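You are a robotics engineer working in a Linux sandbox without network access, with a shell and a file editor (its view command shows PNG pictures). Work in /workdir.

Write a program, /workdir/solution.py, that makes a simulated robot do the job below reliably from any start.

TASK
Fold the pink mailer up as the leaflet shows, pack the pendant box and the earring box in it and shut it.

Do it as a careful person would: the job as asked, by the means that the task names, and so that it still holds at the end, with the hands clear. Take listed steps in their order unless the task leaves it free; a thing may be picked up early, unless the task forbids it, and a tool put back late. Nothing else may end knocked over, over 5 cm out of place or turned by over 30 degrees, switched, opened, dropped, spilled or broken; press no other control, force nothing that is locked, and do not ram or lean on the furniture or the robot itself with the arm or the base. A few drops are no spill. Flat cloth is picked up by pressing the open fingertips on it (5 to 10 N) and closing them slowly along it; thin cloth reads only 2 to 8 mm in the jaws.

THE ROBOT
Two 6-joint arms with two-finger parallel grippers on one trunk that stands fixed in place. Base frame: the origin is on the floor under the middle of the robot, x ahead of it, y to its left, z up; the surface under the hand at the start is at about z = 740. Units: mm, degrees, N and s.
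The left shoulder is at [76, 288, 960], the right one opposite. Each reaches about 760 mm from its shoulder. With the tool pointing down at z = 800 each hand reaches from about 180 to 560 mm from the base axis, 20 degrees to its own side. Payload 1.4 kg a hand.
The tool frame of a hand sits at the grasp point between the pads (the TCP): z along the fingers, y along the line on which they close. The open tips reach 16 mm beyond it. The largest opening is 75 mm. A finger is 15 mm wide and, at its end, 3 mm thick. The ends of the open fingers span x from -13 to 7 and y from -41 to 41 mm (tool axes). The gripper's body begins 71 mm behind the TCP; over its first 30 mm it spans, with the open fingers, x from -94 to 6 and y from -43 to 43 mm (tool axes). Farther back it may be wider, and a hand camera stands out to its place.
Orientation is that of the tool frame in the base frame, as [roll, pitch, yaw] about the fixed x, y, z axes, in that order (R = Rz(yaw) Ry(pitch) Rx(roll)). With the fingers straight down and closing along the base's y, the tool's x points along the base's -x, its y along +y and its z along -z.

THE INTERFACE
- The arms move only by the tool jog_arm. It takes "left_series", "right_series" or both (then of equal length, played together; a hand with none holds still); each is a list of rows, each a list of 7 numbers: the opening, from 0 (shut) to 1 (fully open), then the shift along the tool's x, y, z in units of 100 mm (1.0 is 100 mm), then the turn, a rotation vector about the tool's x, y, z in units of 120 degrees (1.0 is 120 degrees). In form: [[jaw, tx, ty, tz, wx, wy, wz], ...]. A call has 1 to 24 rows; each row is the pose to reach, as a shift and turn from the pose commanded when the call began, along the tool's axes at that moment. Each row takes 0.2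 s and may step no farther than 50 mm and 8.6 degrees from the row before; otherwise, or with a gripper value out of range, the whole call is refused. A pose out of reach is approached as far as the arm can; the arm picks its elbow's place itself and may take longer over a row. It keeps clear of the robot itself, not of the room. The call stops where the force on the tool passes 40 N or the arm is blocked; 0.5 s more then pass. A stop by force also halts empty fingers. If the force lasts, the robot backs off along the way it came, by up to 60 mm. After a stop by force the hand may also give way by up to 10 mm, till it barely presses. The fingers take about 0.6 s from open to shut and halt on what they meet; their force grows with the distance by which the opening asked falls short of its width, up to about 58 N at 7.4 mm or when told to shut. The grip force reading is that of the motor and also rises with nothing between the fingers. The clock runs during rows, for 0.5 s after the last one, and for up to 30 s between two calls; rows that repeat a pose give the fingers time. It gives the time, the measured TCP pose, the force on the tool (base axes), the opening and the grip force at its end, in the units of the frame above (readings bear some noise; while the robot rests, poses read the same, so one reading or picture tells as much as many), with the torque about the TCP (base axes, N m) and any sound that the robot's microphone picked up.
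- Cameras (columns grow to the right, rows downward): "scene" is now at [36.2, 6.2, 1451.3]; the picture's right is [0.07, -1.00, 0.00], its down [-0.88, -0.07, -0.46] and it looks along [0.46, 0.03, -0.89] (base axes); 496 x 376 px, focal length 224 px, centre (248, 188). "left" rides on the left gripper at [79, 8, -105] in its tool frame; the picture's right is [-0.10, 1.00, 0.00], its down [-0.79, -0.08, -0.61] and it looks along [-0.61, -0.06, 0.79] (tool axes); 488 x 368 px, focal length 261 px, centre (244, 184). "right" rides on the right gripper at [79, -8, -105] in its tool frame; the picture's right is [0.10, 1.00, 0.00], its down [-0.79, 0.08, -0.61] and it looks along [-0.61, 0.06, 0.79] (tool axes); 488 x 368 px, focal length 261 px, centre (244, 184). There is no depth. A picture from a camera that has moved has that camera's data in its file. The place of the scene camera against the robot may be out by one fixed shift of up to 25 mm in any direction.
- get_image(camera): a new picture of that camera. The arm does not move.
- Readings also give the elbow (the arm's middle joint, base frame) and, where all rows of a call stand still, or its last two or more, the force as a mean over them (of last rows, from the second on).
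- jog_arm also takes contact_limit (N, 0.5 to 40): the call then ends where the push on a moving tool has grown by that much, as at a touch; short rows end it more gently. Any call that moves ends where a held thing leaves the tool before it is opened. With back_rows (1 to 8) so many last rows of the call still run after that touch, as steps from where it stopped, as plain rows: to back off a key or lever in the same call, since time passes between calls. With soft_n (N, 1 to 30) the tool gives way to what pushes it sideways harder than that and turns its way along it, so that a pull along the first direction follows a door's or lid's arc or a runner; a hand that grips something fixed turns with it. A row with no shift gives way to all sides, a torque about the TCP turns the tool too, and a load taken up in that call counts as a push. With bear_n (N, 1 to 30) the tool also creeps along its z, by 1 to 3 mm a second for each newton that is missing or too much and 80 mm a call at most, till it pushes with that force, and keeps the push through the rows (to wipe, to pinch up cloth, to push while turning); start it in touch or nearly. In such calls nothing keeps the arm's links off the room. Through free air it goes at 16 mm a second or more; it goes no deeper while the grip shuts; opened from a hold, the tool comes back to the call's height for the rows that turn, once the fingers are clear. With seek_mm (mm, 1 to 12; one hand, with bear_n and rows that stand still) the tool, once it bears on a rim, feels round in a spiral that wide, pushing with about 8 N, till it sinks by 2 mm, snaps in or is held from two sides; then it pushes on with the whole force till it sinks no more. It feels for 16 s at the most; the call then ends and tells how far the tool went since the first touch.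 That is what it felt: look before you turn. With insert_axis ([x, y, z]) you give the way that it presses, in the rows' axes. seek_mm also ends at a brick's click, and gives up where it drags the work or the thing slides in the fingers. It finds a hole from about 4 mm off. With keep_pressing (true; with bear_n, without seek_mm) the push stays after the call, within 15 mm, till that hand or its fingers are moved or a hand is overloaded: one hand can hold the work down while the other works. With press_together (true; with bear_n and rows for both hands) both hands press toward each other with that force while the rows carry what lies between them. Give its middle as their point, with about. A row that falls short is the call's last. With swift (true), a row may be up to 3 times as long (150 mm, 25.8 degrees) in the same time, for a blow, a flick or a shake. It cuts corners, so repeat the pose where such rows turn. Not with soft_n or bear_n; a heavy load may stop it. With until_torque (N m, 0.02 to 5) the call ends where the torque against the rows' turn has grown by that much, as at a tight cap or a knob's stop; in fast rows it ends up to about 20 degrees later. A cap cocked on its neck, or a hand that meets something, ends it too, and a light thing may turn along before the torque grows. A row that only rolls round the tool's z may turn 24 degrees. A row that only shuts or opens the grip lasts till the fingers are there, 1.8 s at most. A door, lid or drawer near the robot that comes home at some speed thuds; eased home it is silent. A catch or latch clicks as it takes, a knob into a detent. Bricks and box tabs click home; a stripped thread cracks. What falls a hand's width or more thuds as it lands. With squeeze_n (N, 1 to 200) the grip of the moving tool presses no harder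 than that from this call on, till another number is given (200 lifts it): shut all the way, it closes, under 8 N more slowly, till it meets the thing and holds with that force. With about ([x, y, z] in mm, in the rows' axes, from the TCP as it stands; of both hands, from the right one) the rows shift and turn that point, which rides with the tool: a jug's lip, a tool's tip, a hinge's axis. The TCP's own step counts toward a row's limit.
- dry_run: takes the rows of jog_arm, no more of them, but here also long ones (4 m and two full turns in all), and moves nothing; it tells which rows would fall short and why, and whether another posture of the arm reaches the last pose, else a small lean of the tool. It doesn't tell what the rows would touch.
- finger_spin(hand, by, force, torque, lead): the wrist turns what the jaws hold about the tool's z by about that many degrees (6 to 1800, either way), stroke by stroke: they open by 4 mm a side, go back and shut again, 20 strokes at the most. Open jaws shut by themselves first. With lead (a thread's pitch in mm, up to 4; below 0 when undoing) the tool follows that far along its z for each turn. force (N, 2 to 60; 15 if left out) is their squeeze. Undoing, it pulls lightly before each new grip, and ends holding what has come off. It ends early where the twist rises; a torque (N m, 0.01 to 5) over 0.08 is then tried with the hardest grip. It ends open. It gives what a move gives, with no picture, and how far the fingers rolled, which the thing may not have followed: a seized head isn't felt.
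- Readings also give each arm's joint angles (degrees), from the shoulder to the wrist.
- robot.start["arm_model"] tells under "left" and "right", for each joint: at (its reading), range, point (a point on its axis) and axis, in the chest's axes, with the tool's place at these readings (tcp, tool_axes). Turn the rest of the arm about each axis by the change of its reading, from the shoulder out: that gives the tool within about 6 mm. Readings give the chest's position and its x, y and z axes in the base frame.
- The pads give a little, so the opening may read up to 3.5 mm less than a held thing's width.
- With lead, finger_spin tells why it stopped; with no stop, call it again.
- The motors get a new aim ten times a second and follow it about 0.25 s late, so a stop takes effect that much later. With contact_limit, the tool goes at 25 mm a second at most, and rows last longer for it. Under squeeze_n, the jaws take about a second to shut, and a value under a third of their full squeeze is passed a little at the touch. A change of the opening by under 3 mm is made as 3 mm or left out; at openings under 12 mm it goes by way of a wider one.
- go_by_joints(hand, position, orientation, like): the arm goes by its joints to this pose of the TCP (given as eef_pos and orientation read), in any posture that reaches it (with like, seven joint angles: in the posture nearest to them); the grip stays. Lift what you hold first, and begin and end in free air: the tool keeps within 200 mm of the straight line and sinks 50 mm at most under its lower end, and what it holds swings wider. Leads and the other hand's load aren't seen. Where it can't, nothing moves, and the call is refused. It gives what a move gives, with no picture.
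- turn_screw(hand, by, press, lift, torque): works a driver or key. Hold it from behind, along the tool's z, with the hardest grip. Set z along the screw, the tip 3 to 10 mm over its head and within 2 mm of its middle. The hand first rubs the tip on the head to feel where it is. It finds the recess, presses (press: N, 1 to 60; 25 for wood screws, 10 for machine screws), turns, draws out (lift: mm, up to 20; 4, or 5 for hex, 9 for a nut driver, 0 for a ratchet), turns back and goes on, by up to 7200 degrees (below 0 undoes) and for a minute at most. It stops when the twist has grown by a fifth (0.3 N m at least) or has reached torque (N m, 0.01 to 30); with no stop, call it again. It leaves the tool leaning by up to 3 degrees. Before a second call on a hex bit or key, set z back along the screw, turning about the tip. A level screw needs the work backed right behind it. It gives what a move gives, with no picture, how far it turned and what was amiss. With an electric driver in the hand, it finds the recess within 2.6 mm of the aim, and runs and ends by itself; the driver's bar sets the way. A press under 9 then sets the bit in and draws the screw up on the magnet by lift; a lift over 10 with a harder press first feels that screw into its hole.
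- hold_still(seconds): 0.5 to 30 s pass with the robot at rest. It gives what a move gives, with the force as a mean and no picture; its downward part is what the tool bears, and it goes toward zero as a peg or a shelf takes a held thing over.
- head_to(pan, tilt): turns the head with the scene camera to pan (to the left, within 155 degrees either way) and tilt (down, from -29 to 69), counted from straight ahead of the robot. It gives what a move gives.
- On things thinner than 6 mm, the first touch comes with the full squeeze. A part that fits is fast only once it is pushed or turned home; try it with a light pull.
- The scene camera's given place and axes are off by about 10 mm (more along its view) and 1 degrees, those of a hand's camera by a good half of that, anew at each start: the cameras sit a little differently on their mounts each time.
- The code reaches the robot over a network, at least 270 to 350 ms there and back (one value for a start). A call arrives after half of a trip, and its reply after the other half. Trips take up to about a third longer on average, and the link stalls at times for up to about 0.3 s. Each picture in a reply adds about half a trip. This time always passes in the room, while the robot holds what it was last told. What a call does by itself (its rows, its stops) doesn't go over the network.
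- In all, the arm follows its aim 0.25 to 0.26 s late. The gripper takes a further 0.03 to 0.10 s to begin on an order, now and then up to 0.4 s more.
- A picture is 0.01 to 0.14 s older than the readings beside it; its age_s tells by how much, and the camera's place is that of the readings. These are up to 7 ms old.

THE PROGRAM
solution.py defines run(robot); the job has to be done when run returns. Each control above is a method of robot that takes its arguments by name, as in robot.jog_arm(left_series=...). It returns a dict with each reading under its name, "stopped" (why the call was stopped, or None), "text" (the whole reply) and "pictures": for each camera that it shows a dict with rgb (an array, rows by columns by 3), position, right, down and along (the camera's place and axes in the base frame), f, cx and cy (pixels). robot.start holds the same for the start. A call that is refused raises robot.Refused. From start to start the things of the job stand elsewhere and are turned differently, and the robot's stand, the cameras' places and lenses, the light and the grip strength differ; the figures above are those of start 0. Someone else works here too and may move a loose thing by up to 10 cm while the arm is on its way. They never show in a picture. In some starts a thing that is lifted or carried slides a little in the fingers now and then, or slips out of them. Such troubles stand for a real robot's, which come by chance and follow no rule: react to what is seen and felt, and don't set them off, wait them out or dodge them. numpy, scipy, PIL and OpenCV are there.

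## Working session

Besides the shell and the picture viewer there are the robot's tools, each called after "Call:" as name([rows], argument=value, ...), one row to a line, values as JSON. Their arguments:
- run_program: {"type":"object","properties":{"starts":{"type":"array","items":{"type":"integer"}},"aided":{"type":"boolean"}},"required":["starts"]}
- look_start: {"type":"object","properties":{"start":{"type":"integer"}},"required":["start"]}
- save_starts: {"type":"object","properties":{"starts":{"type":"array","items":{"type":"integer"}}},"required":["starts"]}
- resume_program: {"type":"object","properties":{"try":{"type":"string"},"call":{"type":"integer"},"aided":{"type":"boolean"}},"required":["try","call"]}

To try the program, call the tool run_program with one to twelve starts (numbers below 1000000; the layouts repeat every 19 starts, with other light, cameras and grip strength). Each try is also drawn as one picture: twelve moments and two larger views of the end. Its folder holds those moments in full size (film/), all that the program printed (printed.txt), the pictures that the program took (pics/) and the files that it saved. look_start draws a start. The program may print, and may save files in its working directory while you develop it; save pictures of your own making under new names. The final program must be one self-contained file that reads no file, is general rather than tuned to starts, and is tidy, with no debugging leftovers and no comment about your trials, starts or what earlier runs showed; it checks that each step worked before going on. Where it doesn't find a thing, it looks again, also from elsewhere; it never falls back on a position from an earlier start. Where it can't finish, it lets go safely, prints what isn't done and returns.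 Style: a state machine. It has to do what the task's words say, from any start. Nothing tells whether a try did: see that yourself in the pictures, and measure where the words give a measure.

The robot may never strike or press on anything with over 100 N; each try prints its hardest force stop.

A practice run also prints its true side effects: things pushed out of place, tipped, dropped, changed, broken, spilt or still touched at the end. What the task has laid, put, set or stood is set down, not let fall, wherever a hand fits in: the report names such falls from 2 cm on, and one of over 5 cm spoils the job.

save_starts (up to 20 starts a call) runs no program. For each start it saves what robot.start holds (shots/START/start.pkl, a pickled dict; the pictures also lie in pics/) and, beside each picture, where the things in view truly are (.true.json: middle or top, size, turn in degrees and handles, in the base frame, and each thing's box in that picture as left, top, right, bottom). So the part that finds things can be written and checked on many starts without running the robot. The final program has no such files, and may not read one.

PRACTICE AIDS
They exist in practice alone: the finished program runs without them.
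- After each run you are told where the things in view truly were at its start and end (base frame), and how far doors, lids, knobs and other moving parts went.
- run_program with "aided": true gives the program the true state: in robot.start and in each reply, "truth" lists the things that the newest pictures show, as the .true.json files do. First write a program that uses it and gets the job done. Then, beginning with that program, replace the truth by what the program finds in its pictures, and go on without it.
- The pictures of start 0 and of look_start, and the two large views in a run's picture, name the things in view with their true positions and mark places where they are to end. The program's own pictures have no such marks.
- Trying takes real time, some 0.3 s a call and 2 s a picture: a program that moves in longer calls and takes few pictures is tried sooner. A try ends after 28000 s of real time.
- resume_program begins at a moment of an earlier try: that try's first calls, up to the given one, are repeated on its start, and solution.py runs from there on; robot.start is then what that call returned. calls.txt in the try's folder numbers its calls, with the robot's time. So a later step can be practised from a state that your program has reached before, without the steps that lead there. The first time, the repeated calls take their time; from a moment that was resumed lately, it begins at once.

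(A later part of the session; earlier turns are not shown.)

```bash
cd /workdir; cat dev/xlib.py
```

```text
class X(Strokes, Dev2):
    def lift(s, h, wing, edge, wall, force, squeeze, places, skews, twists, depth=25):
        k = SIDE[h]; options = []
        def folds(a): return {wing: 40, wall: a, **({'lid': 6 * min(1, a / 13)} if wall == 'back wall' else {})}
        def ride(aim, a, twist):
            r = s.riding(aim, wing, {wing: 40}, folds(a))
            return replace(r, jaw=0, axes=r.axes @ turn(twist * a / 90 * EY), force=force * s.mailer.folded(folds(a)).frames()[wing][0][:, 2])
        for skew, twist in itertools.product(skews, twists):
            aims = s.scoop(wing, edge, depth, 40, tool(180, 50, 90 * k) @ turn(skew * EY))
            options.append(aims + [ride(aims[-1], a, twist) for a in (13, 30, 50, 70, 96)])
        aims = s.best(h, options, [wing])
        card = np.concatenate([s.standing(s.mailer.folded({wall: a})) for a in (60, 98)])
        hold = s.hold(OTHER[h], places, card, s.swept(h, aims[2::2]))
        s.slip_under(h, aims[:4]); s.grip(h, 0, squeeze); s.look_held(h)
        s.move(step=10, **{h: aims[4:7]}); s.show(h); s.peek(h, 'scene')
        s.move(step=10, **{h: aims[7:]}); s.show(h); s.peek(h, 'scene')
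        rest = replace(aims[6], force=(0, 0, 0))
        s.move(**{h: [replace(aims[7], force=(0, 0, 0)), rest]}); s.move(least=3, **{h: [replace(rest, jaw=40), rest.drawn_back(50, jaw=40)]})
        s.let_go(OTHER[h], hold)
    def clasp(s, h):
        k = SIDE[h]; options = []; up = s.mailer.folded({'front wall': 90})
        for y, lean, cam in itertools.product((25, 35, 45), (0, 10, 20, 30, 40), (90, -90)):
            axes = turn(-3 * EY) @ tool(cam, lean, 90 * k); way = np.sign(axes[0, 1]); tip = corner(axes, -EZ) * EX
            options.append([Aim(vec(x, k * y, CARD), axes, jaw, point=tip + way * jaw / 2 * EY) for x, jaw in ((-48, 66), (-51, 3))])
        others = balls(s.mailer.world(sheet(vec(-100, 0, 60), 200 * EX, 200 * EZ, 20)), -10)
        wide, shut = s.best(h, options, ['front wall'], others)
        s.travel(h, wide.moved(70 * EZ)); s.move(**{h: [wide.moved(5 * EZ)]}); s.settle(h, 2)
        s.move(least=3, **{h: [replace(wide, force=-4 * EZ)]}); s.show(h)
        s.move(step=2.5, **{h: [replace(shut, force=-4 * EZ)]}); s.grip(h, 0, 40); s.show(h)
        s.move(least=3, **{h: [replace(shut, jaw=0, force=-16 * EZ)]}); s.show(h)
    def now(s, h):
        tip, axes = s.arms[h].tip(s.arms[h].target)
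        return Aim(s.mailer.local(tip), s.mailer.axes.T @ axes, s.arms[h].jaw)
    def drag(s, h, x, y, yaw):
        aim = s.now(h); off = s.where(h) - aim.place; start = s.mailer; aim = aim.moved(off * [1, 1, 0])
        s.move(least=2, **{h: [replace(aim, force=-2 * EZ)]})
        s.move(step=10, **{h: [s.carried(replace(aim, force=-2 * EZ), Mailer(*p)) for p in np.linspace([start.x, start.y, start.yaw], [x, y, yaw], 5)[1:]]})
        s.mailer = Mailer(x, y, yaw, start.folds); s.move(least=3, **{h: [replace(aim, force=-16 * EZ)]}); s.show(h)
    def on(s, h, x, front, o, phi, r, out, jaw, force, finger):
        k = SIDE[h]; names = [f'{h} {n}' for n in ('outer wall', 'wall top', 'inner wall')]
        axes, shift = s.mailer.folded(dict(zip(names, (o, phi / 2, phi / 2)))).frames()[names[2]]
        return Aim(shift + axes @ vec(x, k * (INNER_HINGE + r), 0), turn(-k * out * EX) @ tool(180, front, 180), jaw, force * axes[:, 2], vec(2, finger * k * jaw / 2, 0))
    def raise_wall(s, h):
        k = SIDE[h]; names = [f'{h} {n}' for n in ('outer wall', 'wall top', 'inner wall')]; options = []
        for x, front in itertools.product((-10, 0), (20, 26, 32, 38)):
            aims = s.scoop(names[2], (x, k * WALL_END), 20, 20, tool(180, 52, 90 * k))[:2]
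            aims += [s.on(h, x, front * sh, o, phi, 44, out, 26, .8, 1) for o, phi, out, sh in ((0, 18, 52, 0), (12, 22, 52, 0), (30, 24, 50, .3), (50, 24, 44, .6), (70, 24, 36, 1), (90, 26, 30, 1), (90, 55, 26, 1))]
            options.append(aims)
        o = s.arms[OTHER[h]]
        aims = s.best(h, options, names + [f'{h} front ear', f'{h} back ear'], o.outline(o.q, 0))
        s.slip_under(h, aims[:4]); s.look_held(h)
        s.move(step=10, **{h: aims[4:]}); s.look_held(h)
        s.move(step=12, **{h: [replace(a, force=0 * EZ) for a in (aims[-2], aims[-3], aims[-3].drawn_back(45))]})
    def roll(s, h):
        k = SIDE[h]; names = [f'{h} {n}' for n in ('outer wall', 'wall top', 'inner wall')]; options = []
        o0, phi0 = s.mailer.folds[names[0]], s.mailer.folds[names[1]] + s.mailer.folds[names[2]]
        for x, front in itertools.product((-10, 0, 8), (30, 36, 42)):
            aims = [s.on(h, x, front, o, phi, 42, out, 74, f, -1) for o, phi, out, f in ((o0 - 12, phi0, 20, 0), (o0 + 10, phi0, 20, .8), (90, phi0 + 12, 15, 1), (90, 65, 8, 1.7), (90, 90, 0, 2), (90, 112, 0, 2), (90, 135, 0, 2))]
            aims += [Aim(vec(x, k * 84.5, 32), tool(180, front, 180), 70, point=vec(2, 0, 0))]
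            options.append(aims)
        o = s.arms[OTHER[h]]
        aims = s.best(h, options, names + [f'{h} front ear', f'{h} back ear'], o.outline(o.q, 0))
        s.travel(h, aims[0]); s.move(step=8, **{h: aims[1:5]}); s.look_held(h)
        s.move(step=6, **{h: aims[5:]}); s.look_held(h)
        s.grip(h, 0, 16); s.look_held(h)
        s.mailer = s.mailer.folded(dict.fromkeys(names, 90))
    def both_ears(s, h):
        k = SIDE[h]; o = s.arms[OTHER[h]]; options = []; b0 = s.mailer.folds['back wall']; keep = s.mailer
        def top(name, wall, angle, r):
            hgt = np.interp(r, [0, 25.6, 50.3], [115.2, 113.6, 99.3]) * (1 if 'back' in name else -1)
            return keep.folded({wall: angle, name: 90}).place(name, (hgt, k * (EAR_HINGE + r), 1.5))
        def aim(b, rf, rb, lean, **kw):
            f, p = top(f'{h} front ear', 'front wall', 92, rf), top(f'{h} back ear', 'back wall', b, rb); d = p - f
            return Aim((f + p) / 2, turn(-atan2(d[2], d[0]) * EY) @ tool(90 * k, lean, 90 * k), norm(d) - 4, point=vec(6, 0, -13), **kw)
        for rf, rb, lean in itertools.product((10, 20, 30, 40), (30, 36), (50, 56, 62)):
            options.append([aim(b0, rf, rb, lean), aim(85, rf, rb, lean), aim(93, rf, rb, lean)])
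        s.mailer = keep.folded({'back wall': 92})
        aims = s.best(h, options, [f'{h} front ear', f'{h} back ear', 'front wall'], o.outline(o.q, 0)); s.mailer = keep
        print([a.jaw for a in aims])
        s.travel(h, aims[0].moved(25 * EZ)); s.move(**{h: [aims[0].moved(5 * EZ)]}); s.settle(h, 1.5)
        s.move(least=3, **{h: [replace(aims[0], force=-7 * EZ)]}); s.look_held(h)
        s.move(step=1.5, **{h: [replace(a, force=-10 * EZ) for a in aims[1:]]}); s.look_held(h)
        s.move(least=3, **{h: [replace(aims[-1], force=-18 * EZ)]}); s.look_held(h)
    def push(s, h, marks, aims, rest, more=()):
        s.travel(h, aims[0]); s.settle(h, 2.5)
        s.move(step=7, **{h: aims[1:]}); s.show(h); s.peek(h, 'scene', tag='held')
        for f in more:
            s.move(least=3, **{h: [replace(aims[-1], force=f * marks[-1].way)]}); s.show(h); s.peek(h, 'scene', tag=f'held {f}')
        s.move(step=14, **{h: [replace(a, force=(0, 0, 0)) for a in aims[-2:rest:-1]] + [aims[rest].moved(-8 * marks[rest].way, force=(0, 0, 0))]})
class Y(X):
    def overfold(s, h, name, points, touched, holds, last=168, then=None, bend=False):
        b = s.mailer.folds[name]; keep = s.mailer
        wall = lambda a: np.interp(a, [130, 150, 165], [140, 850, 1050])
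        marks = [s.mark_on(name, a, p, wall(a)) for a, p in zip((b, *np.linspace(b + 15, 130, 3), 145, 158, last), points)]
        ears = {f'{k} {name.split()[0]} ear': -70 for k in SIDE}; after = {'lid': -20} if bend else {}
        if bend: marks[-2:] = [replace(m, mailer=m.mailer.folded({'lid': a})) for m, a in zip(marks[-2:], (-20, -36))]
        s.mailer = keep.folded({**dict.fromkeys(ears, -42), **after})
        out = [s.mark_on(name, a, p, 0) for a, p in zip((135, 112, 100), points[2::-1])]; out[-1] = out[-1].ahead(25); s.mailer = keep
        marks[0] = marks[0].ahead(); aims = s.plan(h, marks + out, touched); aims, out = aims[:-3], aims[-3:]
        hold = s.hold(OTHER[h], holds, np.concatenate([s.standing(m.mailer) for m in marks]), s.swept(h, aims))
        s.travel(h, aims[0]); s.settle(h, 2.5)
        s.move(step=7, **{h: aims[1:-1]}); s.move(step=4, **{h: aims[-1:]}); s.show(h); s.peek(h, 'scene', tag='held')
        if not bend:
            s.move(step=8, **{h: [replace(aims[-4], force=2 * marks[-4].way)]}); s.peek(h, tag='back')
            s.move(step=5, **{h: aims[-3:]}); s.show(h); s.peek(h, tag='held')
            s.move(least=3, **{h: [aims[-1].moved(8 * EX)]}); s.show(h); s.peek(h, tag='held')
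            s.move(least=3, **{h: [aims[-1].moved(-12 * EX)]}); s.show(h); s.peek(h, tag='held')
        if then:
            s.let_go(OTHER[h], hold); s.mailer = keep.folded({name: 162, **ears}); then(OTHER[h])
        s.move(step=12, **{h: [replace(aims[-2], force=0 * EZ)] + out})
        s.mailer = s.mailer.folded({name: 98, **dict.fromkeys(ears, -40)}); s.park(h); s.see(cams=('scene', h))
        if not then: s.let_go(OTHER[h], hold)
        s.park(OTHER[h]); s.see(cams=('scene', h))
    def inner_mark(s, name, angle, point, moment, panel=None):
        m = s.mark_on(name, angle, point, moment, panel); r = (vec(*point, 0) - PANELS[name].hinge) @ PANELS[name].outward
        return replace(m, place=m.place + CARD * m.way, way=-m.way, force=np.clip((s.mailer.folds[name] - angle) / ELASTIC, 0, 1) * moment / r)
    def lid_back(s, h):
        k = SIDE[h]; o = s.arms[OTHER[h]]; wing = f'{h} lid wing'; keep = s.mailer; w0 = keep.folds[wing]
        first = replace(s.inner_mark(wing, w0, (185, k * 122), 0).ahead(8), slack=20)
        marks = [replace(first, place=first.place + 30 * k * EY, gap=0), first, replace(s.inner_mark(wing, -25, (185, k * 105), 50), slack=15)]
        s.mailer = keep.folded({wing: -55}); marks += [s.inner_mark('lid', a, (188, k * 73), 120) for a in (-3, -15, -30, -45)]; s.mailer = keep
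        aims = s.plan(h, marks, [wing, 'lid'], o.outline(o.q, 0))
        s.travel(h, aims[0]); s.settle(h, 2.5); s.move(step=8, **{h: aims[1:]}); s.show(h); s.peek('scene', tag='held')
        s.move(step=12, **{h: [replace(a, force=0 * EZ) for a in aims[-2:-4:-1]] + [aims[-3].moved(80 * k * EY + 10 * EZ, force=0 * EZ)]})
        s.mailer = s.mailer.folded({'lid': -22, wing: -20}); s.park(h)
    def lift_front(s, h):
        k = SIDE[h]; options = []; ear, wall = f'{h} front ear', 'front wall'; force = 4
        def ride(aim, a, e, twist):
            r = s.riding(aim, ear, {ear: 40}, {ear: e, wall: a})
            frames = s.mailer.folded({ear: e, wall: a}).frames()
            return replace(r, jaw=0, axes=r.axes @ turn(twist * a / 90 * EY), force=np.interp(e, [0, 40], [2.5, force]) * frames[ear][0][:, 2])
        for skew, twist in itertools.product((-30, -15, 0, 15), (0, -15, -30, -45, -60)):
            aims = s.scoop(ear, (-104, k * 130), 35, 40, tool(180, 50, 90 * k) @ turn(skew * EY))
            options.append(aims + [ride(aims[-1], a, e, twist) for a, e in ((13, 40), (30, 38), (50, 28), (70, 16), (90, 4), (93, -8), (94, -20))])
        aims = s.best(h, options, [ear])
        card = np.concatenate([s.standing(s.mailer.folded({wall: a})) for a in (60, 98)])
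        hold = s.hold(OTHER[h], [(-20, -k * y) for y in (30, 55)], card, s.swept(h, aims[2::2]))
        s.slip_under(h, aims[:4]); s.grip(h, 0, 20); s.look_held(h)
        s.move(step=10, **{h: aims[4:9]}); s.show(h); s.peek(h, 'scene')
        s.move(step=10, **{h: aims[9:]}); s.show(h); s.peek(h, 'scene')
        rest = replace(ride(aims[3], 55, 0, 0), axes=aims[-1].axes, force=0 * EZ)
        s.move(**{h: [rest]}); s.move(least=3, **{h: [replace(rest, jaw=40), rest.drawn_back(50, jaw=40)]})
        s.let_go(OTHER[h], hold)
class Z(Y):
    def insist(s, h, aim, way, within=4, most=6):
        extra = 0
        for _ in range(3):
            miss = (aim.place - s.where(h, aim.point)) @ way
            if miss < within or extra >= most: break
            extra = min(most, extra + .2 * miss)
            s.move(least=4, **{h: [replace(aim, force=aim.force + extra * way)]}); s.show(h)
    def stroke(s, h, marks, touched):
        o = s.arms[OTHER[h]]
        return s.plan(h, marks, touched, o.outline(o.q, o.jaw))
    def overfold(s, h, name, points, touched, holds, then=None):
        b = s.mailer.folds[name]; keep = s.mailer
        wall = lambda a: np.interp(a, [130, 150, 165], [140, 800, 950])
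        marks = [s.mark_on(name, a, p, wall(a)) for a, p in zip((b, *np.linspace(b + 15, 130, 3), 145, 158, 168), points)]
        ears = {f'{k} {name.split()[0]} ear': -70 for k in SIDE}; after = {'lid': -28} if then else {}
        marks[-1] = replace(marks[-1], mailer=marks[-1].mailer.folded({}))
        s.mailer = keep.folded({**dict.fromkeys(ears, -42), **after})
        out = [s.mark_on(name, a, p, 0) for a, p in zip((135, 112, 100), points[3:0:-1])]; out[-1] = out[-1].ahead(25); s.mailer = keep
        marks[0] = marks[0].ahead(); aims = s.plan(h, marks + out, touched); aims, out = aims[:-3], aims[-3:]
        hold = s.hold(OTHER[h], holds, np.concatenate([s.standing(m.mailer) for m in marks]), s.swept(h, aims))
        s.travel(h, aims[0]); s.settle(h, 2.5)
        s.move(step=7, **{h: aims[1:-2]})
        for k in range(3):
            s.move(step=5, **{h: [aims[-2], aims[-1].moved(5 * marks[-1].mailer.frames()[name][0] @ PANELS[name].outward)]}); s.show(h); s.peek(h, tag='held')
            if (aims[-1].place - s.where(h, aims[-1].point))[2] > -5 or k == 2: break
            s.move(step=8, **{h: [replace(aims[-4], force=2 * marks[-4].way)]})
        if then:
            s.move(least=2, **{h: [replace(aims[-1], force=12 * marks[-1].way)]})
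            s.let_go(OTHER[h], hold); s.mailer = keep.folded({name: 160, **ears}); then(OTHER[h])
        s.move(step=12, **{h: [replace(aims[-2], force=0 * EZ)] + out})
        s.mailer = s.mailer.folded({name: 98, **dict.fromkeys(ears, -40)}); s.park(h); s.see(cams=('scene', h))
        if not then: s.let_go(OTHER[h], hold)
        s.park(OTHER[h]); s.see(cams=('scene', h))
    def lid_back(s, h):
        k = SIDE[h]; wing = f'{h} lid wing'; keep = s.mailer; w0 = keep.folds[wing]
        first = replace(s.inner_mark(wing, w0, (185, k * 122), 0).ahead(8), slack=20)
        marks = [replace(first, place=first.place + 30 * k * EY, gap=0), first, replace(s.inner_mark(wing, -25, (185, k * 105), 50), slack=15)]
        s.mailer = keep.folded({wing: -55}); marks += [s.inner_mark('lid', a, (188, k * 73), 220) for a in (-3, -18, -34, -50)]; s.mailer = keep
        aims = s.stroke(h, marks, [wing, 'lid'])
        s.travel(h, aims[0]); s.settle(h, 2.5); s.move(step=8, **{h: aims[1:]}); s.show(h); s.insist(h, aims[-1], marks[-1].way); s.peek('scene', tag='held')
        s.move(step=12, **{h: [replace(a, force=0 * EZ) for a in aims[-2:-4:-1]] + [aims[-3].moved(80 * k * EY + 10 * EZ, force=0 * EZ)]})
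        s.mailer = s.mailer.folded({'lid': -22, wing: -20}); s.park(h)
    def pin(s, h, places, others=None):
        options = [[Aim(vec(*p, CARD), axes, 0, -20 * EZ, corner(axes, -EZ))] for p in places for axes in POSES[::2] if axes[2, 2] < -.7]
        return s.hold(h, replace(s.best(h, options, others=others)[0], force=0 * EZ), 20)
    def ears(s, h):
        k = SIDE[h]
        for n, x in ((f'{h} back ear', 75), (f'{h} front ear', -82)):
            b = s.mailer.folds[n]
            marks = [s.mark_on(n, a, (x, k * 124), 45) for a in (b, *np.linspace(b + 15, 166, 11))]
            marks[0] = marks[0].ahead(); aims = s.stroke(h, marks, [n])
            s.push(h, marks, aims, -6); s.see({n: 85}, (h, 'scene'))
    def nudge(s, h, name):
        k = SIDE[h]; b = min(s.mailer.folds[name], 88); p = (104 * PANELS[name].outward[0], k * 62)
        marks = [s.mark_on(name, b, p, 0).ahead(12), replace(s.mark_on(name, 94, p, 0), force=1.5)]
        aims = s.stroke(h, marks, [name, f'{h} {name.split()[0]} ear'])
        s.travel(h, aims[0]); s.settle(h, 2.5); s.move(step=5, **{h: aims[1:]}); s.look_held(h)
        s.move(**{h: aims[:1]}); s.see({name: 92}, ('scene', h))
class W(Z):
    def latch(s, h):
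        k = SIDE[h]; a = s.now(h); x = a.place[0]
        s.grip(h, 56, 200)
        a = replace(a, place=vec(x, k * 84.5, 12), jaw=56, force=-3 * EZ)
        s.move(step=5, **{h: [a]}); s.grip(h, 0, 40); s.look_held(h)
        s.grip(h, 30, 200); a = replace(a, force=0 * EZ, jaw=30)
        s.move(**{h: [a.drawn_back(75)]})
        top = Aim(vec(0, k * 84.5, 67), a.axes, 3, point=corner(a.axes, -EZ) * EX)
        s.move(least=3, **{h: [top.moved(10 * EZ)]}); s.settle(h, 2)
        s.move(least=3, **{h: [replace(top, force=-f * EZ) for f in (3, 12)]}); s.look_held(h); print([l for l in s.robot.last['text'].split('\n') if 'ound' in l or 'lick' in l])
        s.move(least=3, **{h: [top, top.moved(15 * EZ)]}); s.look_held(h)
    def take_wall(s, h, press=12):
        k = SIDE[h]; o = s.arms[OTHER[h]]; names = [f'{h} {n}' for n in ('outer wall', 'wall top', 'inner wall', 'front ear', 'back ear')]
        options = [[Aim(vec(x, k * 84.5, 40), turn(-k * out * EX) @ tool(cam, front, 180), 30, -press * EZ)] for x in (-20, -10, 0) for front in (10, 20, 30, 40) for out in (0,) for cam in (180, 0)]
        a = replace(s.best(h, options, names, o.outline(o.q, 0))[0], force=0 * EZ)
        s.travel(h, a.drawn_back(45)); s.settle(h, 2); s.move(**{h: [a]}); s.settle(h, 1.5); s.grip(h, 0, 200); a = replace(a, jaw=0)
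        s.move(least=3, **{h: [replace(a, force=-press * EZ)]}); s.look_held(h)
    def unhand(s, h, jaw=26):
        a = s.now(h); s.move(least=3, **{h: [a]}); s.grip(h, jaw, 200); s.move(**{h: [a.moved(70 * EZ, jaw=jaw)]})
    def wing_back(s, h):
        k = SIDE[h]; wing = f'{h} lid wing'; w0 = s.mailer.folds[wing]
        marks = [s.inner_mark(wing, a, (182, k * 120), 70) for a in (w0, w0 - 15, -15, -35, -50)]; marks[0] = marks[0].ahead()
        aims = s.stroke(h, marks, [wing]); s.push(h, marks, aims, 1); s.see({wing: -5}, (h, 'scene'))
    def raise_wall(s, h, press=12):
        k = SIDE[h]; g = OTHER[h]; names = [f'{h} {n}' for n in ('outer wall', 'wall top', 'inner wall')]; options = []
        for x, front in itertools.product((-10, 0), (20, 26, 32, 38)):
            under = replace(s.on(h, x, 0, 0, 0, 46, 52, 44, 0, 1), force=0 * EZ).moved(8 * EZ)
            aims = [under.moved(28 * k * EY), under]
            aims += [s.on(h, x, front * sh, o, phi, 44, out, 26, .8, 1) for o, phi, out, sh in ((12, 22, 52, 0), (30, 24, 50, .3), (50, 24, 44, .6), (70, 24, 36, 1), (90, 26, 30, 1), (90, 55, 26, 1))]
            options.append(aims)
        o = s.arms[g]
        aims = s.best(h, options, names + [f'{h} front ear', f'{h} back ear'], o.outline(o.q, 0))
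        s.travel(h, aims[0].moved(20 * EZ)); s.move(**{h: aims[:1]}); s.settle(h, 2)
        held = s.now(g); s.move(least=3, **{g: [held, held.moved(22 * EZ)]}); s.settle(g, 2); s.show(g); s.peek(h, tag='lifted')
        s.move(step=8, **{h: aims[1:2]}); s.look_held(h)
        s.move(least=3, **{g: [held, replace(held, force=-press * EZ)]}); s.show(g); s.see({}, (h, g))
        s.move(step=10, **{h: aims[2:]}); s.look_held(h)
        s.move(step=12, **{h: [replace(a, force=0 * EZ) for a in (aims[-2], aims[-3], aims[-3].drawn_back(45))]})
    def drag(s, h, x, y, yaw):
        if s.arms[OTHER[h]].tip()[0][2] < 930: s.park(OTHER[h])
        aim = s.now(h); start = s.mailer
        s.move(least=3, **{h: [aim, aim.moved(10 * EZ)]})
        s.move(step=12, **{h: [s.carried(aim.moved(10 * EZ), Mailer(*p)) for p in np.linspace([start.x, start.y, start.yaw], [x, y, yaw], 5)[1:]]})
        s.mailer = Mailer(x, y, yaw, start.folds); s.move(least=3, **{h: [aim, replace(aim, force=-12 * EZ)]}); s.show(h)
    def pack(s, h, name, y):
        s.robot.get_image(camera='scene'); t = next(t for t in s.robot.truth if t['name'] == name); w = t['size'][0]
        centre = s.mailer.local(vec(*t['centre'][:2], t['centre'][2] - 9)); options = []
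        for quarter, lean in itertools.product(range(0, 4, 1 if w == t['size'][1] else 2), (26, 32, 38)):
            axes = tool(180, lean, 180); spin = turn((t['yaw'] + 90 + 90 * quarter - s.mailer.yaw) * EZ); point = corner(axes, -EZ) * EX
            put = Aim(vec(6, y, CARD + 3.5), axes, w + 4, point=point)
            options.append([Aim(centre + spin @ vec(-5, 0, 3.5), spin @ axes, OPEN, point=point), put.moved((-6, 0, 80)), put.moved(-5 * EX)])
        take, over, put = s.best(h, options)
        s.travel(h, take.moved(50 * EZ)); s.move(**{h: [take.moved(22 * EZ)]}); s.settle(h, 1.5); s.move(step=6, **{h: [take]}); s.settle(h, 1.5)
        print('grip', s.grip(h, 0, 20)); s.show(h)
        s.move(step=8, **{h: [take.moved(40 * EZ, jaw=0)]})
        s.arms[h].load = 50; s.travel(h, over.moved((-25, 0, 45), jaw=0)); s.arms[h].load = 0; s.move(**{h: [over.moved(0 * EZ, jaw=0)]}); s.settle(h, 1.5); s.look_held(h)
        s.move(step=8, **{h: [put.moved(8 * EZ, jaw=0)]}); s.settle(h, 1.5); s.move(least=3, **{h: [replace(put, jaw=0, force=-2 * EZ)]}); s.show(h)
        s.grip(h, put.jaw + 2, 200); s.move(step=8, **{h: [replace(over, jaw=put.jaw + 2)]}); s.see({}, (h, 'scene')); t = s.T[name]; print(name, s.mailer.local(np.array(t['centre'])), t['yaw'], t['tilt'])
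    def wing(s, h, squeeze=20):
        k = SIDE[h]; name = f'{h} lid wing'; o = s.arms[OTHER[h]]; options = []; w0 = s.mailer.folds[name]
        for lean, cam in itertools.product((46, 54, 62, 70), (-90,)):
            axes = tool(cam, lean, 90 * k); front = -np.sign(axes[0, 1]); aims = []
            for a, jaw, f in ((w0 - 28, 74, 0), (w0, 74, 0), (30, 74, 1.8), (60, 74, 1.9), (85, 74, 2), (105, 74, 2.1), (125, 66, 2.2)):
                m = s.mark_on(name, a, (166, k * (WING_HINGE + 38)), 0)
                aims.append(Aim(m.place, axes, jaw, f * m.way, vec(2, front * (jaw / 2 + np.interp(a, [0, 60, 110], [6, 2, 0])), 0)))
            aims.append(Aim(s.mailer.place('lid', (168, k * 44, 4)), axes, 50, point=vec(2, 0, 0)))
            options.append(aims)
        aims = s.best(h, options, [name, 'lid'], o.outline(o.q, o.jaw))
        s.travel(h, aims[0]); s.settle(h, 2.5); s.move(step=7, **{h: aims[1:5]}); s.look_held(h); s.move(step=7, **{h: aims[5:]}); s.look_held(h)
        s.grip(h, 0, squeeze); s.look_held(h); return aims
    def leave_wing(s, h, aims):
        k = SIDE[h]; s.move(least=2, **{h: [replace(aims[-1], jaw=0)]}); s.grip(h, 66, 200)
        s.move(step=8, **{h: [replace(a, force=0 * EZ) for a in aims[-2:-5:-1]] + [aims[-4].drawn_back(50, force=0 * EZ)]}); s.see({f'{h} lid wing': 92}, (h, 'scene'))
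    def tuck(s, h, most=108):
        k = SIDE[h]; marks = [s.mark_on('tuck flap', a, (266, k * 10), 250) for a in (0, *np.linspace(22, most, 6))]; marks[0] = marks[0].ahead()
        aims = s.stroke(h, marks, ['tuck flap']); s.travel(h, aims[0]); s.settle(h, 2.5); s.follow(h, aims[1:]); s.peek('scene', tag='held')
        s.move(step=14, **{h: [replace(a, force=(0, 0, 0)) for a in aims[-2:1:-1]] + [aims[2].moved(-8 * marks[2].way, force=(0, 0, 0))]}); s.see({'tuck flap': 58}, (h, 'scene'))
    def rim(s, h, press=20):
        k = SIDE[h]; options = []
        for lean, cam in itertools.product((32, 40, 48), (90, -90)):
            options.append([Aim(vec(-5, k * 89, 66), tool(cam, lean, 90 * k), 50, -press * EZ, vec(2, 0, 0))])
        swept = np.concatenate([s.mailer.folded({'lid': a}).outline(['lid', 'tuck flap']) for a in (0, 25, 50)])
        a = replace(s.best(h, options, [n for n in PANELS if n.startswith(h) and 'wing' not in n], swept - [0, 0, 0, 40])[0], force=0 * EZ)
        s.travel(h, a.moved((0, 15 * k, 25))); s.move(**{h: [a.moved(8 * EZ)]}); s.settle(h, 1.5); s.move(least=3, **{h: [replace(a, force=-f * EZ) for f in (3, press)]}); s.show(h); return a
    def shut(s, h, r=35):
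        k = SIDE[h]; l0, t0 = s.mailer.folds['lid'], s.mailer.folds['tuck flap']; marks = []
        for l, t in ((l0, t0), (l0 + 10, t0 + 14), (25, 92), (38, 108), (50, 118), (60, 118), (68, 114), (74, 108)):
            m = s.mailer.folded({'lid': l, 'tuck flap': t}); axes, shift = m.frames()['tuck flap']
            normal = 230 / r * np.interp(t, [t0, 108], [.3, 1]) * (t > t0); along = (170 * min(1, (l - l0) / 13) - normal * (r + 105 * cos(t))) / (105 * sin(t))
            marks.append(Mark(m, shift + axes @ vec(TUCK_HINGE + r, -k * 45, 0), axes[:, 2], normal)); marks[-1].along = along * axes[:, 0]
        along = [m.along for m in marks]; marks[0] = marks[0].ahead()
        aims = [replace(a, force=a.force + t) for a, t in zip(s.stroke(h, marks, ['tuck flap', 'lid', 'front wall']), along)]
        s.travel(h, aims[0]); s.settle(h, 2.5)
        for a in (aims[1:4], aims[4:5], aims[5:]): s.follow(h, a); s.peek(h, 'scene', tag='held')
        s.move(step=6, **{h: [aims[-1].moved(-20 * EX, force=0 * EZ)]}); s.see({'lid': 68, 'tuck flap': 105}, (h, 'scene'))
    def press_lid(s, h):
        k = SIDE[h]; l0 = s.mailer.folds['lid']
        marks = [s.mark_on('lid', a, (205, k * 10), 0) for a in (l0, (l0 + 90) / 2, 91)]; marks = [marks[0].ahead(12), replace(marks[1], force=3), replace(marks[2], force=8)]
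        aims = s.stroke(h, marks, ['lid', 'tuck flap']); s.push(h, marks, aims, 0); s.see({'lid': 88}, (h, 'scene'))
```

```bash
cd /workdir; cat dev/harness.py dev/mk.py dev/x9.py dev/x8.py dev/x7.py dev/o.sh dev/lg.py
```

```text
import pickle, base64, builtins, time, traceback
np.set_printoptions(precision=1, suppress=True, linewidth=200)
_out = None
def print(*a):
    global _out
    _out = _out or open('out.txt', 'w')
    _out.write(' '.join(' '.join(str(x) for x in a).replace('[ ', '[').split()) + '\n'); _out.flush()
def short(n): return ''.join(w[0] for w in n.replace('lid wing', 'wing').replace('lid','Lid').split())
class Proxy:
    def __init__(s, robot, calls): s.r, s.n, s.start, s.Refused, s.last, s.log, s.job, s.truth = robot, calls, robot.start, robot.Refused, robot.start, [], None, robot.start.get('truth')
    def __getattr__(s, name):
        def call(**k):
            r = getattr(s.r, name)(**k); s.n += 1
            if name == 'get_image':
                s.truth = r.get('truth'); p = dict(r['pictures'][k['camera']]); p['rgb'] = cv2.imencode('.png', p['rgb'])[1]
                s.log.append((s.n, k['camera'], p, {h: (a.q, a.opening, a.errors) for h, a in s.job.arms.items()}, s.truth, s.job.mailer and (s.job.mailer.x, s.job.mailer.y, s.job.mailer.yaw, dict(s.job.mailer.folds))))
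            elif name != 'dry_run':
                s.last = r
                tx = [l for l in r['text'].split('\n') if l.split(':')[0] not in r and not l.startswith('stops so') and 'allow a turn' not in l and l.strip()]
                tx += [l for l in r['text'].split('\n') if 'short' in l]
                if tx or r['stopped'] or r.get('sound'): print('  TEXT', s.n, r['stopped'], r.get('sound'), tx)
            return r
        return call
def true_mailer(truth, old):
    T = {t['name'].replace('pink mailer ', ''): t for t in truth}
    m = (old or Mailer(400, 100, 0)).folded({k: t['now'] for k, t in T.items() if 'now' in t})
    A, Bw = [], []
    MID = {'front wall': (-85.4, 0), 'back wall': (85.6, 0), 'lid': (169.6, 0), 'tuck flap': (251.5, 0)}
    for h, s in SIDE.items(): MID.update({h + ' front ear': (-84.1, s * 108.7), h + ' back ear': (84.1, s * 108.7), h + ' outer wall': (0, s * 119.8), h + ' wall top': (0, s * 154.7), h + ' inner wall': (0, s * 189.1)})
    for k, t in T.items():
        if k == 'pink mailer': A += [np.zeros(3)]; Bw += [t['centre']]
        elif k in MID and all(n in T or n == 'base' for n in (PANELS[k].parent, PANELS[PANELS[k].parent].parent or 'base')): A += [m.place(k, (*MID[k], 1.5))]; Bw += [t['centre']]
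    if len(A) < 3: return m, T
    A, Bw = np.array(A)[:, :2], np.array(Bw)[:, :2]; a, b = A - A.mean(0), Bw - Bw.mean(0)
    yaw = atan2((a[:, 0] * b[:, 1] - a[:, 1] * b[:, 0]).sum(), (a * b).sum()); c = Bw.mean(0) - turn(yaw * EZ)[:2, :2] @ A.mean(0)
    return replace(m, x=c[0], y=c[1], yaw=yaw), T
def brief(m): return f'{m.x:.1f} {m.y:.1f} {m.yaw:.1f} ' + ' '.join(f'{short(k)}={v:.0f}' for k, v in m.folds.items() if abs(v) > 1.5)
class Dev:
    def peek(s, *cams, keep=True, tag=''):
        truth = []
        for c in cams or ('scene',): s.robot.get_image(camera=c); truth += s.robot.truth or []
        if not truth: return
        m, s.T = true_mailer(truth, s.mailer); p = s.T.get('pink mailer', {})
        print(f'#{s.robot.n} {tag} true', brief(m), f"tilt {p.get('tilt')} z {p['centre'][2]}" if p.get('tilt') else '')
        if not keep: s.mailer = m
        return m
    def show(s, *hands):
        for h in hands:
            a = s.arms[h]; M = s.mailer.axes; c = Chain(h, a.q); tau = (a.command - a.q - PLAY * a.drift - a.trim) * STIFFNESS; w = 1 / (PLAY * STIFFNESS)
            J = np.array([c.torques(c.tcp + c.axes @ TIP, e) for e in np.eye(3)]).T
            print(f'   {s.robot.n}', h[0], 'at', s.where(h), 'err', (a.tip()[0] - a.tip(a.target)[0]) @ M, 'load', np.linalg.lstsq(J * w[:, None], tau * w, rcond=None)[0] @ M, 'op', a.opening, 'ft', np.array(s.robot.last[h + '_ft_force']).round())
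    def mark(s, name):
        d = {k: v for k, v in s.__dict__.items() if k not in ('robot', 'arms', 'mailer')}
        d['_arms'] = {h: a.__dict__ for h, a in s.arms.items()}; d['_mailer'] = s.mailer and s.mailer.__dict__; d['_n'] = s.robot.n
        pickle.dump(d, open(f'mark_{name}.pkl', 'wb')); print(f'== mark {name} call {s.robot.n} t={s.robot.last["time"]:.0f}')
def launch(robot, cls, body):
    d = pickle.loads(base64.b64decode(STATE)) if STATE else None
    p = Proxy(robot, d['_n'] if d else 0)
    if d:
        job = cls.__new__(cls); job.robot = p; job.arms = {}
        for h, v in d.pop('_arms').items(): job.arms[h] = Arm.__new__(Arm); job.arms[h].__dict__.update(v)
        m = d.pop('_mailer'); job.mailer = m and Mailer(**m); job.__dict__.update(d)
    else: job = cls(p)
    p.job = job
    try: body(job)
    except Exception:
        print(traceback.format_exc()[-900:]); builtins.print('FAILED', traceback.format_exc()[-300:])
    finally: pickle.dump(p.log, open('log.pkl', 'wb'))
def describe(R):
    lean = np.degrees(np.arccos(np.clip(-R[2, 2], -1, 1))); toward = atan2(-R[1, 2], -R[0, 2]) % 360
    x = turn(-lean * heading(toward + 90)) @ R[:, 0]
    return f'c{atan2(x[1], x[0]) % 360:.0f} l{lean:.0f} t{toward:.0f}'
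class Dev2(Dev):
    def note(s, hand, cost, aims, back=()):
        a, o = s.arms[hand], s.arms[OTHER[hand]]; Q = np.array([s.posture(hand, m) for m in aims]); J = np.array([m.jaw for m in aims]); d = [describe(m.axes) for m in aims]
        def low(v): return f'{v.min():.0f}@{v.argmin()}'
        print('plan', hand[0], 'cost', np.round(np.sum(cost), 1), *[x for i, x in enumerate(d) if i == 0 or x != d[i - 1] and (i % 2 == 0 or i == len(d) - 1)], '| jm', low(joint_margin(Q)), 'table', low(a.headroom(Q, J.max())[1]), 'body', low(np.min(a.clearance(Q, J, np.concatenate([ROBOT_BODY, *s.things.values()])), 0)),
              'card', low(a.clearance(Q, J, s.mailer.outline())[1]), 'arm', low(np.min(a.clearance(Q, J, o.outline(o.q, o.jaw)), 0)), *(['back', np.round(back).astype(int)] if len(back) else [aims[0].place]))
    def explain(s, h, options):
        for aims in options[:16]:
            Q = np.array([s.posture(h, m) for m in aims]); jm = joint_margin(Q); k = jm.argmin(); print('  opt', jm.astype(int), Q[k].astype(int), describe(aims[k].axes))
    def look_held(s, h): s.show(h); s.peek(h, tag='held')
    def see(s, expect={}, cams=('scene',), tag=''):
        s.mailer = s.mailer.folded(expect); s.peek(*cams, keep=False, tag=tag)
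    def begin(s):
        for h in SIDE: s.arms[h].errors = np.array(CAL[h]); s.arms[h].errors[14] -= 1.2 * SIDE[h]
        s.peek('scene', keep=False)
FAKE = False
L, Rr = 'left', 'right'
"""mk.py experiment [run mark]: builds solution.py; with a mark, for resuming."""
import sys,glob,base64,pickle,os
os.chdir('/workdir')
src=''.join(open(f).read() for f in sorted(glob.glob('src/[a-y]_*.py'))); state=''; mark=''
if len(sys.argv)>2:
    run=glob.glob(f'runs/{int(sys.argv[2]):03d}_*')[0]; mark=sys.argv[3]; b=open(f'{run}/mark_{mark}.pkl','rb').read(); state=base64.b64encode(b).decode(); print('resume',os.path.basename(run),'call',pickle.loads(b)['_n'])
open('solution.py','w').write(src+f'STATE={state!r}\nMARK={mark!r}\n'+open('dev/c4.py').read()+open('dev/harness.py').read()+open('dev/xlib.py').read()+open(f'dev/{sys.argv[1]}.py').read())
def body(s):
    go = [MARK in ('', FIRST)]
    def stage(name):
        if not go[0]: go[0] = name == MARK; return False
        if name == STOP: go[0] = False; globals()['MARK'] = 'never'
        return go[0]
    if stage('pack'):
        if FAKE: s.robot.r.resumed = False; s.robot.r.get_image = lambda camera: dict(pictures=s.robot.r.start['pictures'], truth=[t for t in s.robot.r.truth if 'mailer' not in t['name']])
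        s.pack(Rr, 'pendant box', 29); s.pack(Rr, 'earring box', -34); s.mark('pack')
    if stage('lwing'):
        s.take_wall(Rr); a = s.wing(L); s.kept = [x.__dict__ for x in a]; s.see({'left lid wing': 172}, (L,)); s.mark('lwing')
    if stage('rwing'):
        s.unhand(Rr); a = s.wing(Rr); s.leave_wing(Rr, a); s.mark('rwing')
    if stage('tuck'):
        s.tuck(Rr, 125); s.park(Rr); s.leave_wing(L, [Aim(**x) for x in s.kept]); s.mark('tuck')
    if stage('shut'):
        s.rim(L); s.shut(Rr); s.mark('shut')
    if stage('press'):
        s.press_lid(Rr); s.park(Rr); s.unhand(L, 50); s.park(L); s.see(); s.mark('press')
FIRST, STOP = 'llatch', ''
def run(robot): launch(robot, W, body)
def body(s):
    go = [MARK in ('', FIRST)]
    def stage(name):
        if not go[0]: go[0] = name == MARK; return False
        if name == STOP: go[0] = False; globals()['MARK'] = 'never'
        return go[0]
    if stage('latch'):
        s.latch(Rr); s.see(cams=(Rr,)); s.mark('latch')
    if stage('take'):
        s.take_wall(Rr); s.unhand(L); s.park(L); s.see(cams=('scene', L)); s.mark('take')
    if stage('wb'):
        s.wing_back(L); s.mark('wb')
    if stage('lears'):
        s.ears(L); s.mark('lears')
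    if stage('p3'):
        s.drag(Rr, 380, 130, 0); s.see({}, (Rr, 'scene')); s.mark('p3')
    if stage('lraise'):
        s.raise_wall(L); s.see({'left outer wall': 46, 'left wall top': 11, 'left inner wall': 11}, (L, 'scene')); s.mark('lraise')
    if stage('lroll'):
        assert s.mailer.folds['left outer wall'] > 25
        s.roll(L); s.mark('lroll')
    if stage('llatch'):
        s.latch(L); s.park(L); s.unhand(Rr); s.park(Rr); s.see(cams=('scene', L, Rr)); s.mark('llatch')
FIRST, STOP = 'roll', ''
def run(robot): launch(robot, W, body)
def body(s):
    go = [MARK in ('', FIRST)]
    def stage(name):
        if not go[0]: go[0] = name == MARK; return False
        if name == STOP: go[0] = False; globals()['MARK'] = 'never'
        return go[0]
    if stage('b3'):
        s.overfold(L, 'back wall', [(150, 60), (130, 45), (112, 35)] + [(109, 25)] * 4, ['lid', 'back wall', 'left lid wing', 'left back ear'], [(x, -143) for x in (-10, 10)]); s.mark('b3')
    if stage('clasp'):
        s.clasp(L); s.see({'front wall': 89}, (L, 'scene')); s.mark('clasp')
    if stage('ears'):
        s.ears(Rr); s.mark('ears')
    if stage('nudge'):
        assert min(s.mailer.folds[f'right {k} ear'] for k in ('front', 'back')) > 75
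        s.nudge(Rr, 'back wall'); s.mark('nudge')
    if stage('raise'):
        s.raise_wall(Rr); s.see({}, (Rr, 'scene')); s.mark('raise')
    if stage('roll'):
        assert s.mailer.folds['right outer wall'] > 25
        s.roll(Rr); s.mark('roll')
FIRST, STOP = 'f2', ''
def run(robot): launch(robot, Z, body)
#!/bin/bash
cd /workdir; R=$(ls -d runs/* | sort -V | tail -1); cat $R/out.txt | grep -E "${1:-.}" | cut -c1-${2:-170}
"""lg.py run n1 n2 ...: montage of logged pictures by call number"""
import sys,glob,pickle,cv2,numpy as np
log=pickle.load(open(glob.glob(f'/workdir/runs/{int(sys.argv[1]):03d}_*')[0]+'/log.pkl','rb')); ns=[int(a) for a in sys.argv[2:]]; ims=[]
for e in log:
    if e[0] in ns:
        im=cv2.imdecode(e[2]['rgb'],1)[:,:,::-1]; im=cv2.resize(np.ascontiguousarray(im),(620,470)); cv2.putText(im,f'{e[0]} {e[1]}',(4,18),0,.6,(0,255,255),2); ims.append(im)
c=2 if len(ims)<=4 else 3
while len(ims)%c: ims.append(0*ims[0])
im=np.vstack([np.hstack(ims[i:i+c]) for i in range(0,len(ims),c)])
cv2.imwrite('/workdir/v/m.png',im if c==2 else cv2.resize(im,None,fx=.8,fy=.8,interpolation=cv2.INTER_AREA))
```

```bash
cd /workdir; ls runs/065_start4 runs/065_start4/film; cat runs/065_start4/out.txt | sed -E 's/ (lfe|lbe|low|lwt|liw|rfe|rbe|row|rwt|riw)=[0-9]+//g' | grep -v "lag" | cut -c1-200; sed -n 1,200p dev/x3.py | cut -c1-260 | tail -60
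```

```text
runs/065_start4:
calls.txt
film
film.png
log.pkl
mark_press.pkl
mark_shut.pkl
mark_tuck.pkl
out.txt
pics
printed.txt
solution.py

runs/065_start4/film:
00_842s.png
01_843s.png
02_873s.png
03_878s.png
04_890s.png
05_923s.png
06_935s.png
07_938s.png
08_957s.png
09_961s.png
10_977s.png
11_977s.png
plan r cost 1.9 c195 l55 t260 c225 l55 t260 | jm 45@0 table 145@6 body 126@0 card 2@6 arm 60@5 back [3 0 0 0 0 0 0]
#408 held true 410.5 122.6 13.1 fw=90 bw=90 L=-2 tf=139 lw=172 rw=96 tilt 3 z 745.0
#411 true 390.3 122.4 9.6 fw=90 bw=90 L=-2 tf=58 lw=172 rw=96 tilt 2 z 743.0
#417 true 397.8 115.6 12.4 fw=90 bw=90 tf=58 lw=104 rw=96
== mark tuck call 417 t=890
plan l cost 3.9 c270 l48 t90 | jm 28@0 table 54@0 body 66@0 card 38@0 arm 464@0 [-5. 89. 66.]
422 l at [-3.5 89.6 66.1] err [-0.9 3.7 -8. ] load [-0.6 1.1 -20. ] op 49.6 ft [1. 1. 20.]
plan r cost 18.4 c195 l55 t220 c225 l46 t220 | jm 65@7 table 59@7 body 33@7 card 4@4 arm 38@5 back [0 0 0 0 1 5 8 6]
#436 held true 397.9 115.4 12.4 fw=90 bw=91 tf=74 lw=103 rw=96
#441 held true 397.8 115.2 12.4 fw=90 bw=90 tf=74 lw=103 rw=96
#447 held true 397.9 115.0 12.4 fw=90 bw=90 tf=74 lw=103 rw=96
#450 true 397.8 115.0 12.3 fw=89 bw=90 tf=74 lw=103 rw=96
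== mark shut call 450 t=937
plan r cost 0.7 c195 l36 t240 c195 l12 t260 | jm 20@0 table 120@2 body 96@2 card -15@2 arm 76@2 back [6 0 0]
453 r at [-25.4 -8.8 72.6] err [3.3 -3.3 3.3] load [-0.1 0.7 -9.6] op 0.0 ft [-3. -6. 9.]
#455 held true 397.8 114.7 12.2 fw=91 bw=91 L=86 tf=51 lw=103 rw=96
#458 true 398.0 114.8 12.5 fw=91 bw=91 L=49 tf=58 lw=103 rw=96
#464 true 399.4 110.1 13.0 fw=91 bw=91 L=48 tf=58 lw=103 rw=96
== mark press call 464 t=976
        def aim(b, rf, rb, lean, **kw):
            f, p = top(f'{h} front ear', 'front wall', 92, rf), top(f'{h} back ear', 'back wall', b, rb); d = p - f
            return Aim((f + p) / 2, turn(-atan2(d[2], d[0]) * EY) @ tool(90 * k, lean, 90 * k), norm(d) - 4, point=vec(6, 0, -13), **kw)
        for rf, rb, lean in itertools.product((10, 20, 30, 40), (30, 36), (50, 56, 62)):
            options.append([aim(b0, rf, rb, lean), aim(85, rf, rb, lean), aim(93, rf, rb, lean)])
        s.mailer = keep.folded({'back wall': 92})
        aims = s.best(h, options, [f'{h} front ear', f'{h} back ear', 'front wall'], o.outline(o.q, 0)); s.mailer = keep
        print([a.jaw for a in aims])
        s.travel(h, aims[0].moved(25 * EZ)); s.move(**{h: [aims[0].moved(5 * EZ)]}); s.settle(h, 1.5)
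        s.move(least=3, **{h: [replace(aims[0], force=-7 * EZ)]}); s.look_held(h)
        s.move(step=1.5, **{h: [replace(a, force=-10 * EZ) for a in aims[1:]]}); s.look_held(h)
        s.move(least=3, **{h: [replace(aims[-1], force=-18 * EZ)]}); s.look_held(h)
    def push(s, h, marks, aims, rest, more=()):
        s.travel(h, aims[0]); s.settle(h, 2.5)
        s.move(step=7, **{h: aims[1:]}); s.show(h); s.peek(h, 'scene', tag='held')
        for f in more:
            s.move(least=3, **{h: [replace(aims[-1], force=f * marks[-1].way)]}); s.show(h); s.peek(h, 'scene', tag=f'held {f}')
        s.move(step=14, **{h: [replace(a, force=(0, 0, 0)) for a in aims[-2:rest:-1]] + [aims[rest].moved(-8 * marks[rest].way, force=(0, 0, 0))]})
def body(s):
    go = [not MARK]
    def stage(name):
        if not go[0]: go[0] = name == MARK; return False
        stage.last = name; return True
    if stage('p1'):
        s.begin(); s.carry(305, 240, 0, (78, 135)); s.see(); s.mark('p1')
    if stage('wing'):
        s.park(Rr)
        s.hook(L, [(180, 131.3)], 90); s.see({'left lid wing': 11}, (L, 'scene')); s.mark('wing')
    if stage('b1'):
        s.park(L); s.lift(L, 'left lid wing', (180, 131.3), 'back wall', 2, 5, [(x, y) for x in (-50, -35) for y in (-45, -20, 0)], (-35, -25, -15, -5), (30, 45, 60, 75)); s.see({'back wall': 48, 'left lid wing': 18}, (L, Rr, 'scene')); s.park(L); s.mark('b1')
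    if stage('b2'):
        b = s.mailer.folds['back wall']; assert b > 25
        wall = lambda a: np.interp(a, [130, 160], [140, 500])
        marks = [s.mark_on('back wall', a, p, wall(a), 'lid') for a, p in ((b, (175, 68)), (b + 15, (170, 65)), (75, (150, 55)), (95, (125, 40)), (115, (108, 30)), (135, (108, 25)), (157, (108, 25)))]
        marks[0] = marks[0].ahead(); aims = s.plan(L, marks, ['lid', 'back wall', 'left lid wing', 'left back ear'])
        hold = s.hold(Rr, s.holding(Rr, [(0, -y) for y in (175, 185)], np.concatenate([s.standing(m.mailer) for m in marks]), s.swept(L, aims)))
        s.push(L, marks, aims, 1, (12, 15)); s.mailer = s.mailer.folded({'back wall': 87}); s.park(L); s.let_go(Rr, hold); s.park(Rr); s.see(cams=('scene', L)); s.mark('b2')
    if stage('p2'):
        s.carry(420, 240, 0, (0, WALL_END)); s.see(); s.mark('p2')
    if stage('w1'):
        s.park(Rr); s.hook(L, [(0, -WALL_END), (-28.5, -222)], -90); s.see({'right inner wall': 6}, (L, 'scene')); s.mark('w1')
    if stage('f1'):
        s.hook(L, [(-80, -135)], -90); s.see({'right front ear': 11}, (L, 'scene')); s.mark('f1')
    if stage('f2'):
        assert s.mailer.folds['right front ear'] > 6
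        s.park(L); s.lift(Rr, 'right front ear', (-104, -130), 'front wall', 4, 20, [(x, y) for x in (-5, 5) for y in (45, 20, 0)], (-30, -15, 0), (-30, -45, -60, -75), 35)
        s.see({'front wall': 45, 'right front ear': 18}, (L, Rr, 'scene')); s.park(L); s.park(Rr); s.mark('f2')
    if stage('clasp'):
        s.clasp(L); s.see({'front wall': 90}, (L, 'scene')); s.mark('clasp')
    if stage('ears'):
        for n, x in (('right back ear', 73), ('right front ear', -80)):
            b = s.mailer.folds[n]
            marks = [s.mark_on(n, a, (x, -124), 35) for a in (b, *np.linspace(b + 15, 164, 10))]
            marks[0] = marks[0].ahead(); aims = s.plan(Rr, marks, [n], s.arms[L].outline(s.arms[L].q, 0))
            s.push(Rr, marks, aims, -6); s.see({n: 85}, (Rr, 'scene'))
        s.park(Rr); s.mark('ears')
    if stage('e'):
        s.both_ears(Rr); s.see({'back wall': 91}, (Rr, 'scene'))
        a = s.now(L); s.move(least=2, left=[a]); s.grip(L, 24, 200); s.move(left=[a.moved(70 * EZ, jaw=24)]); s.park(L); s.see({}, (Rr, 'scene')); s.mark('e')
def run(robot): launch(robot, X, body)
```

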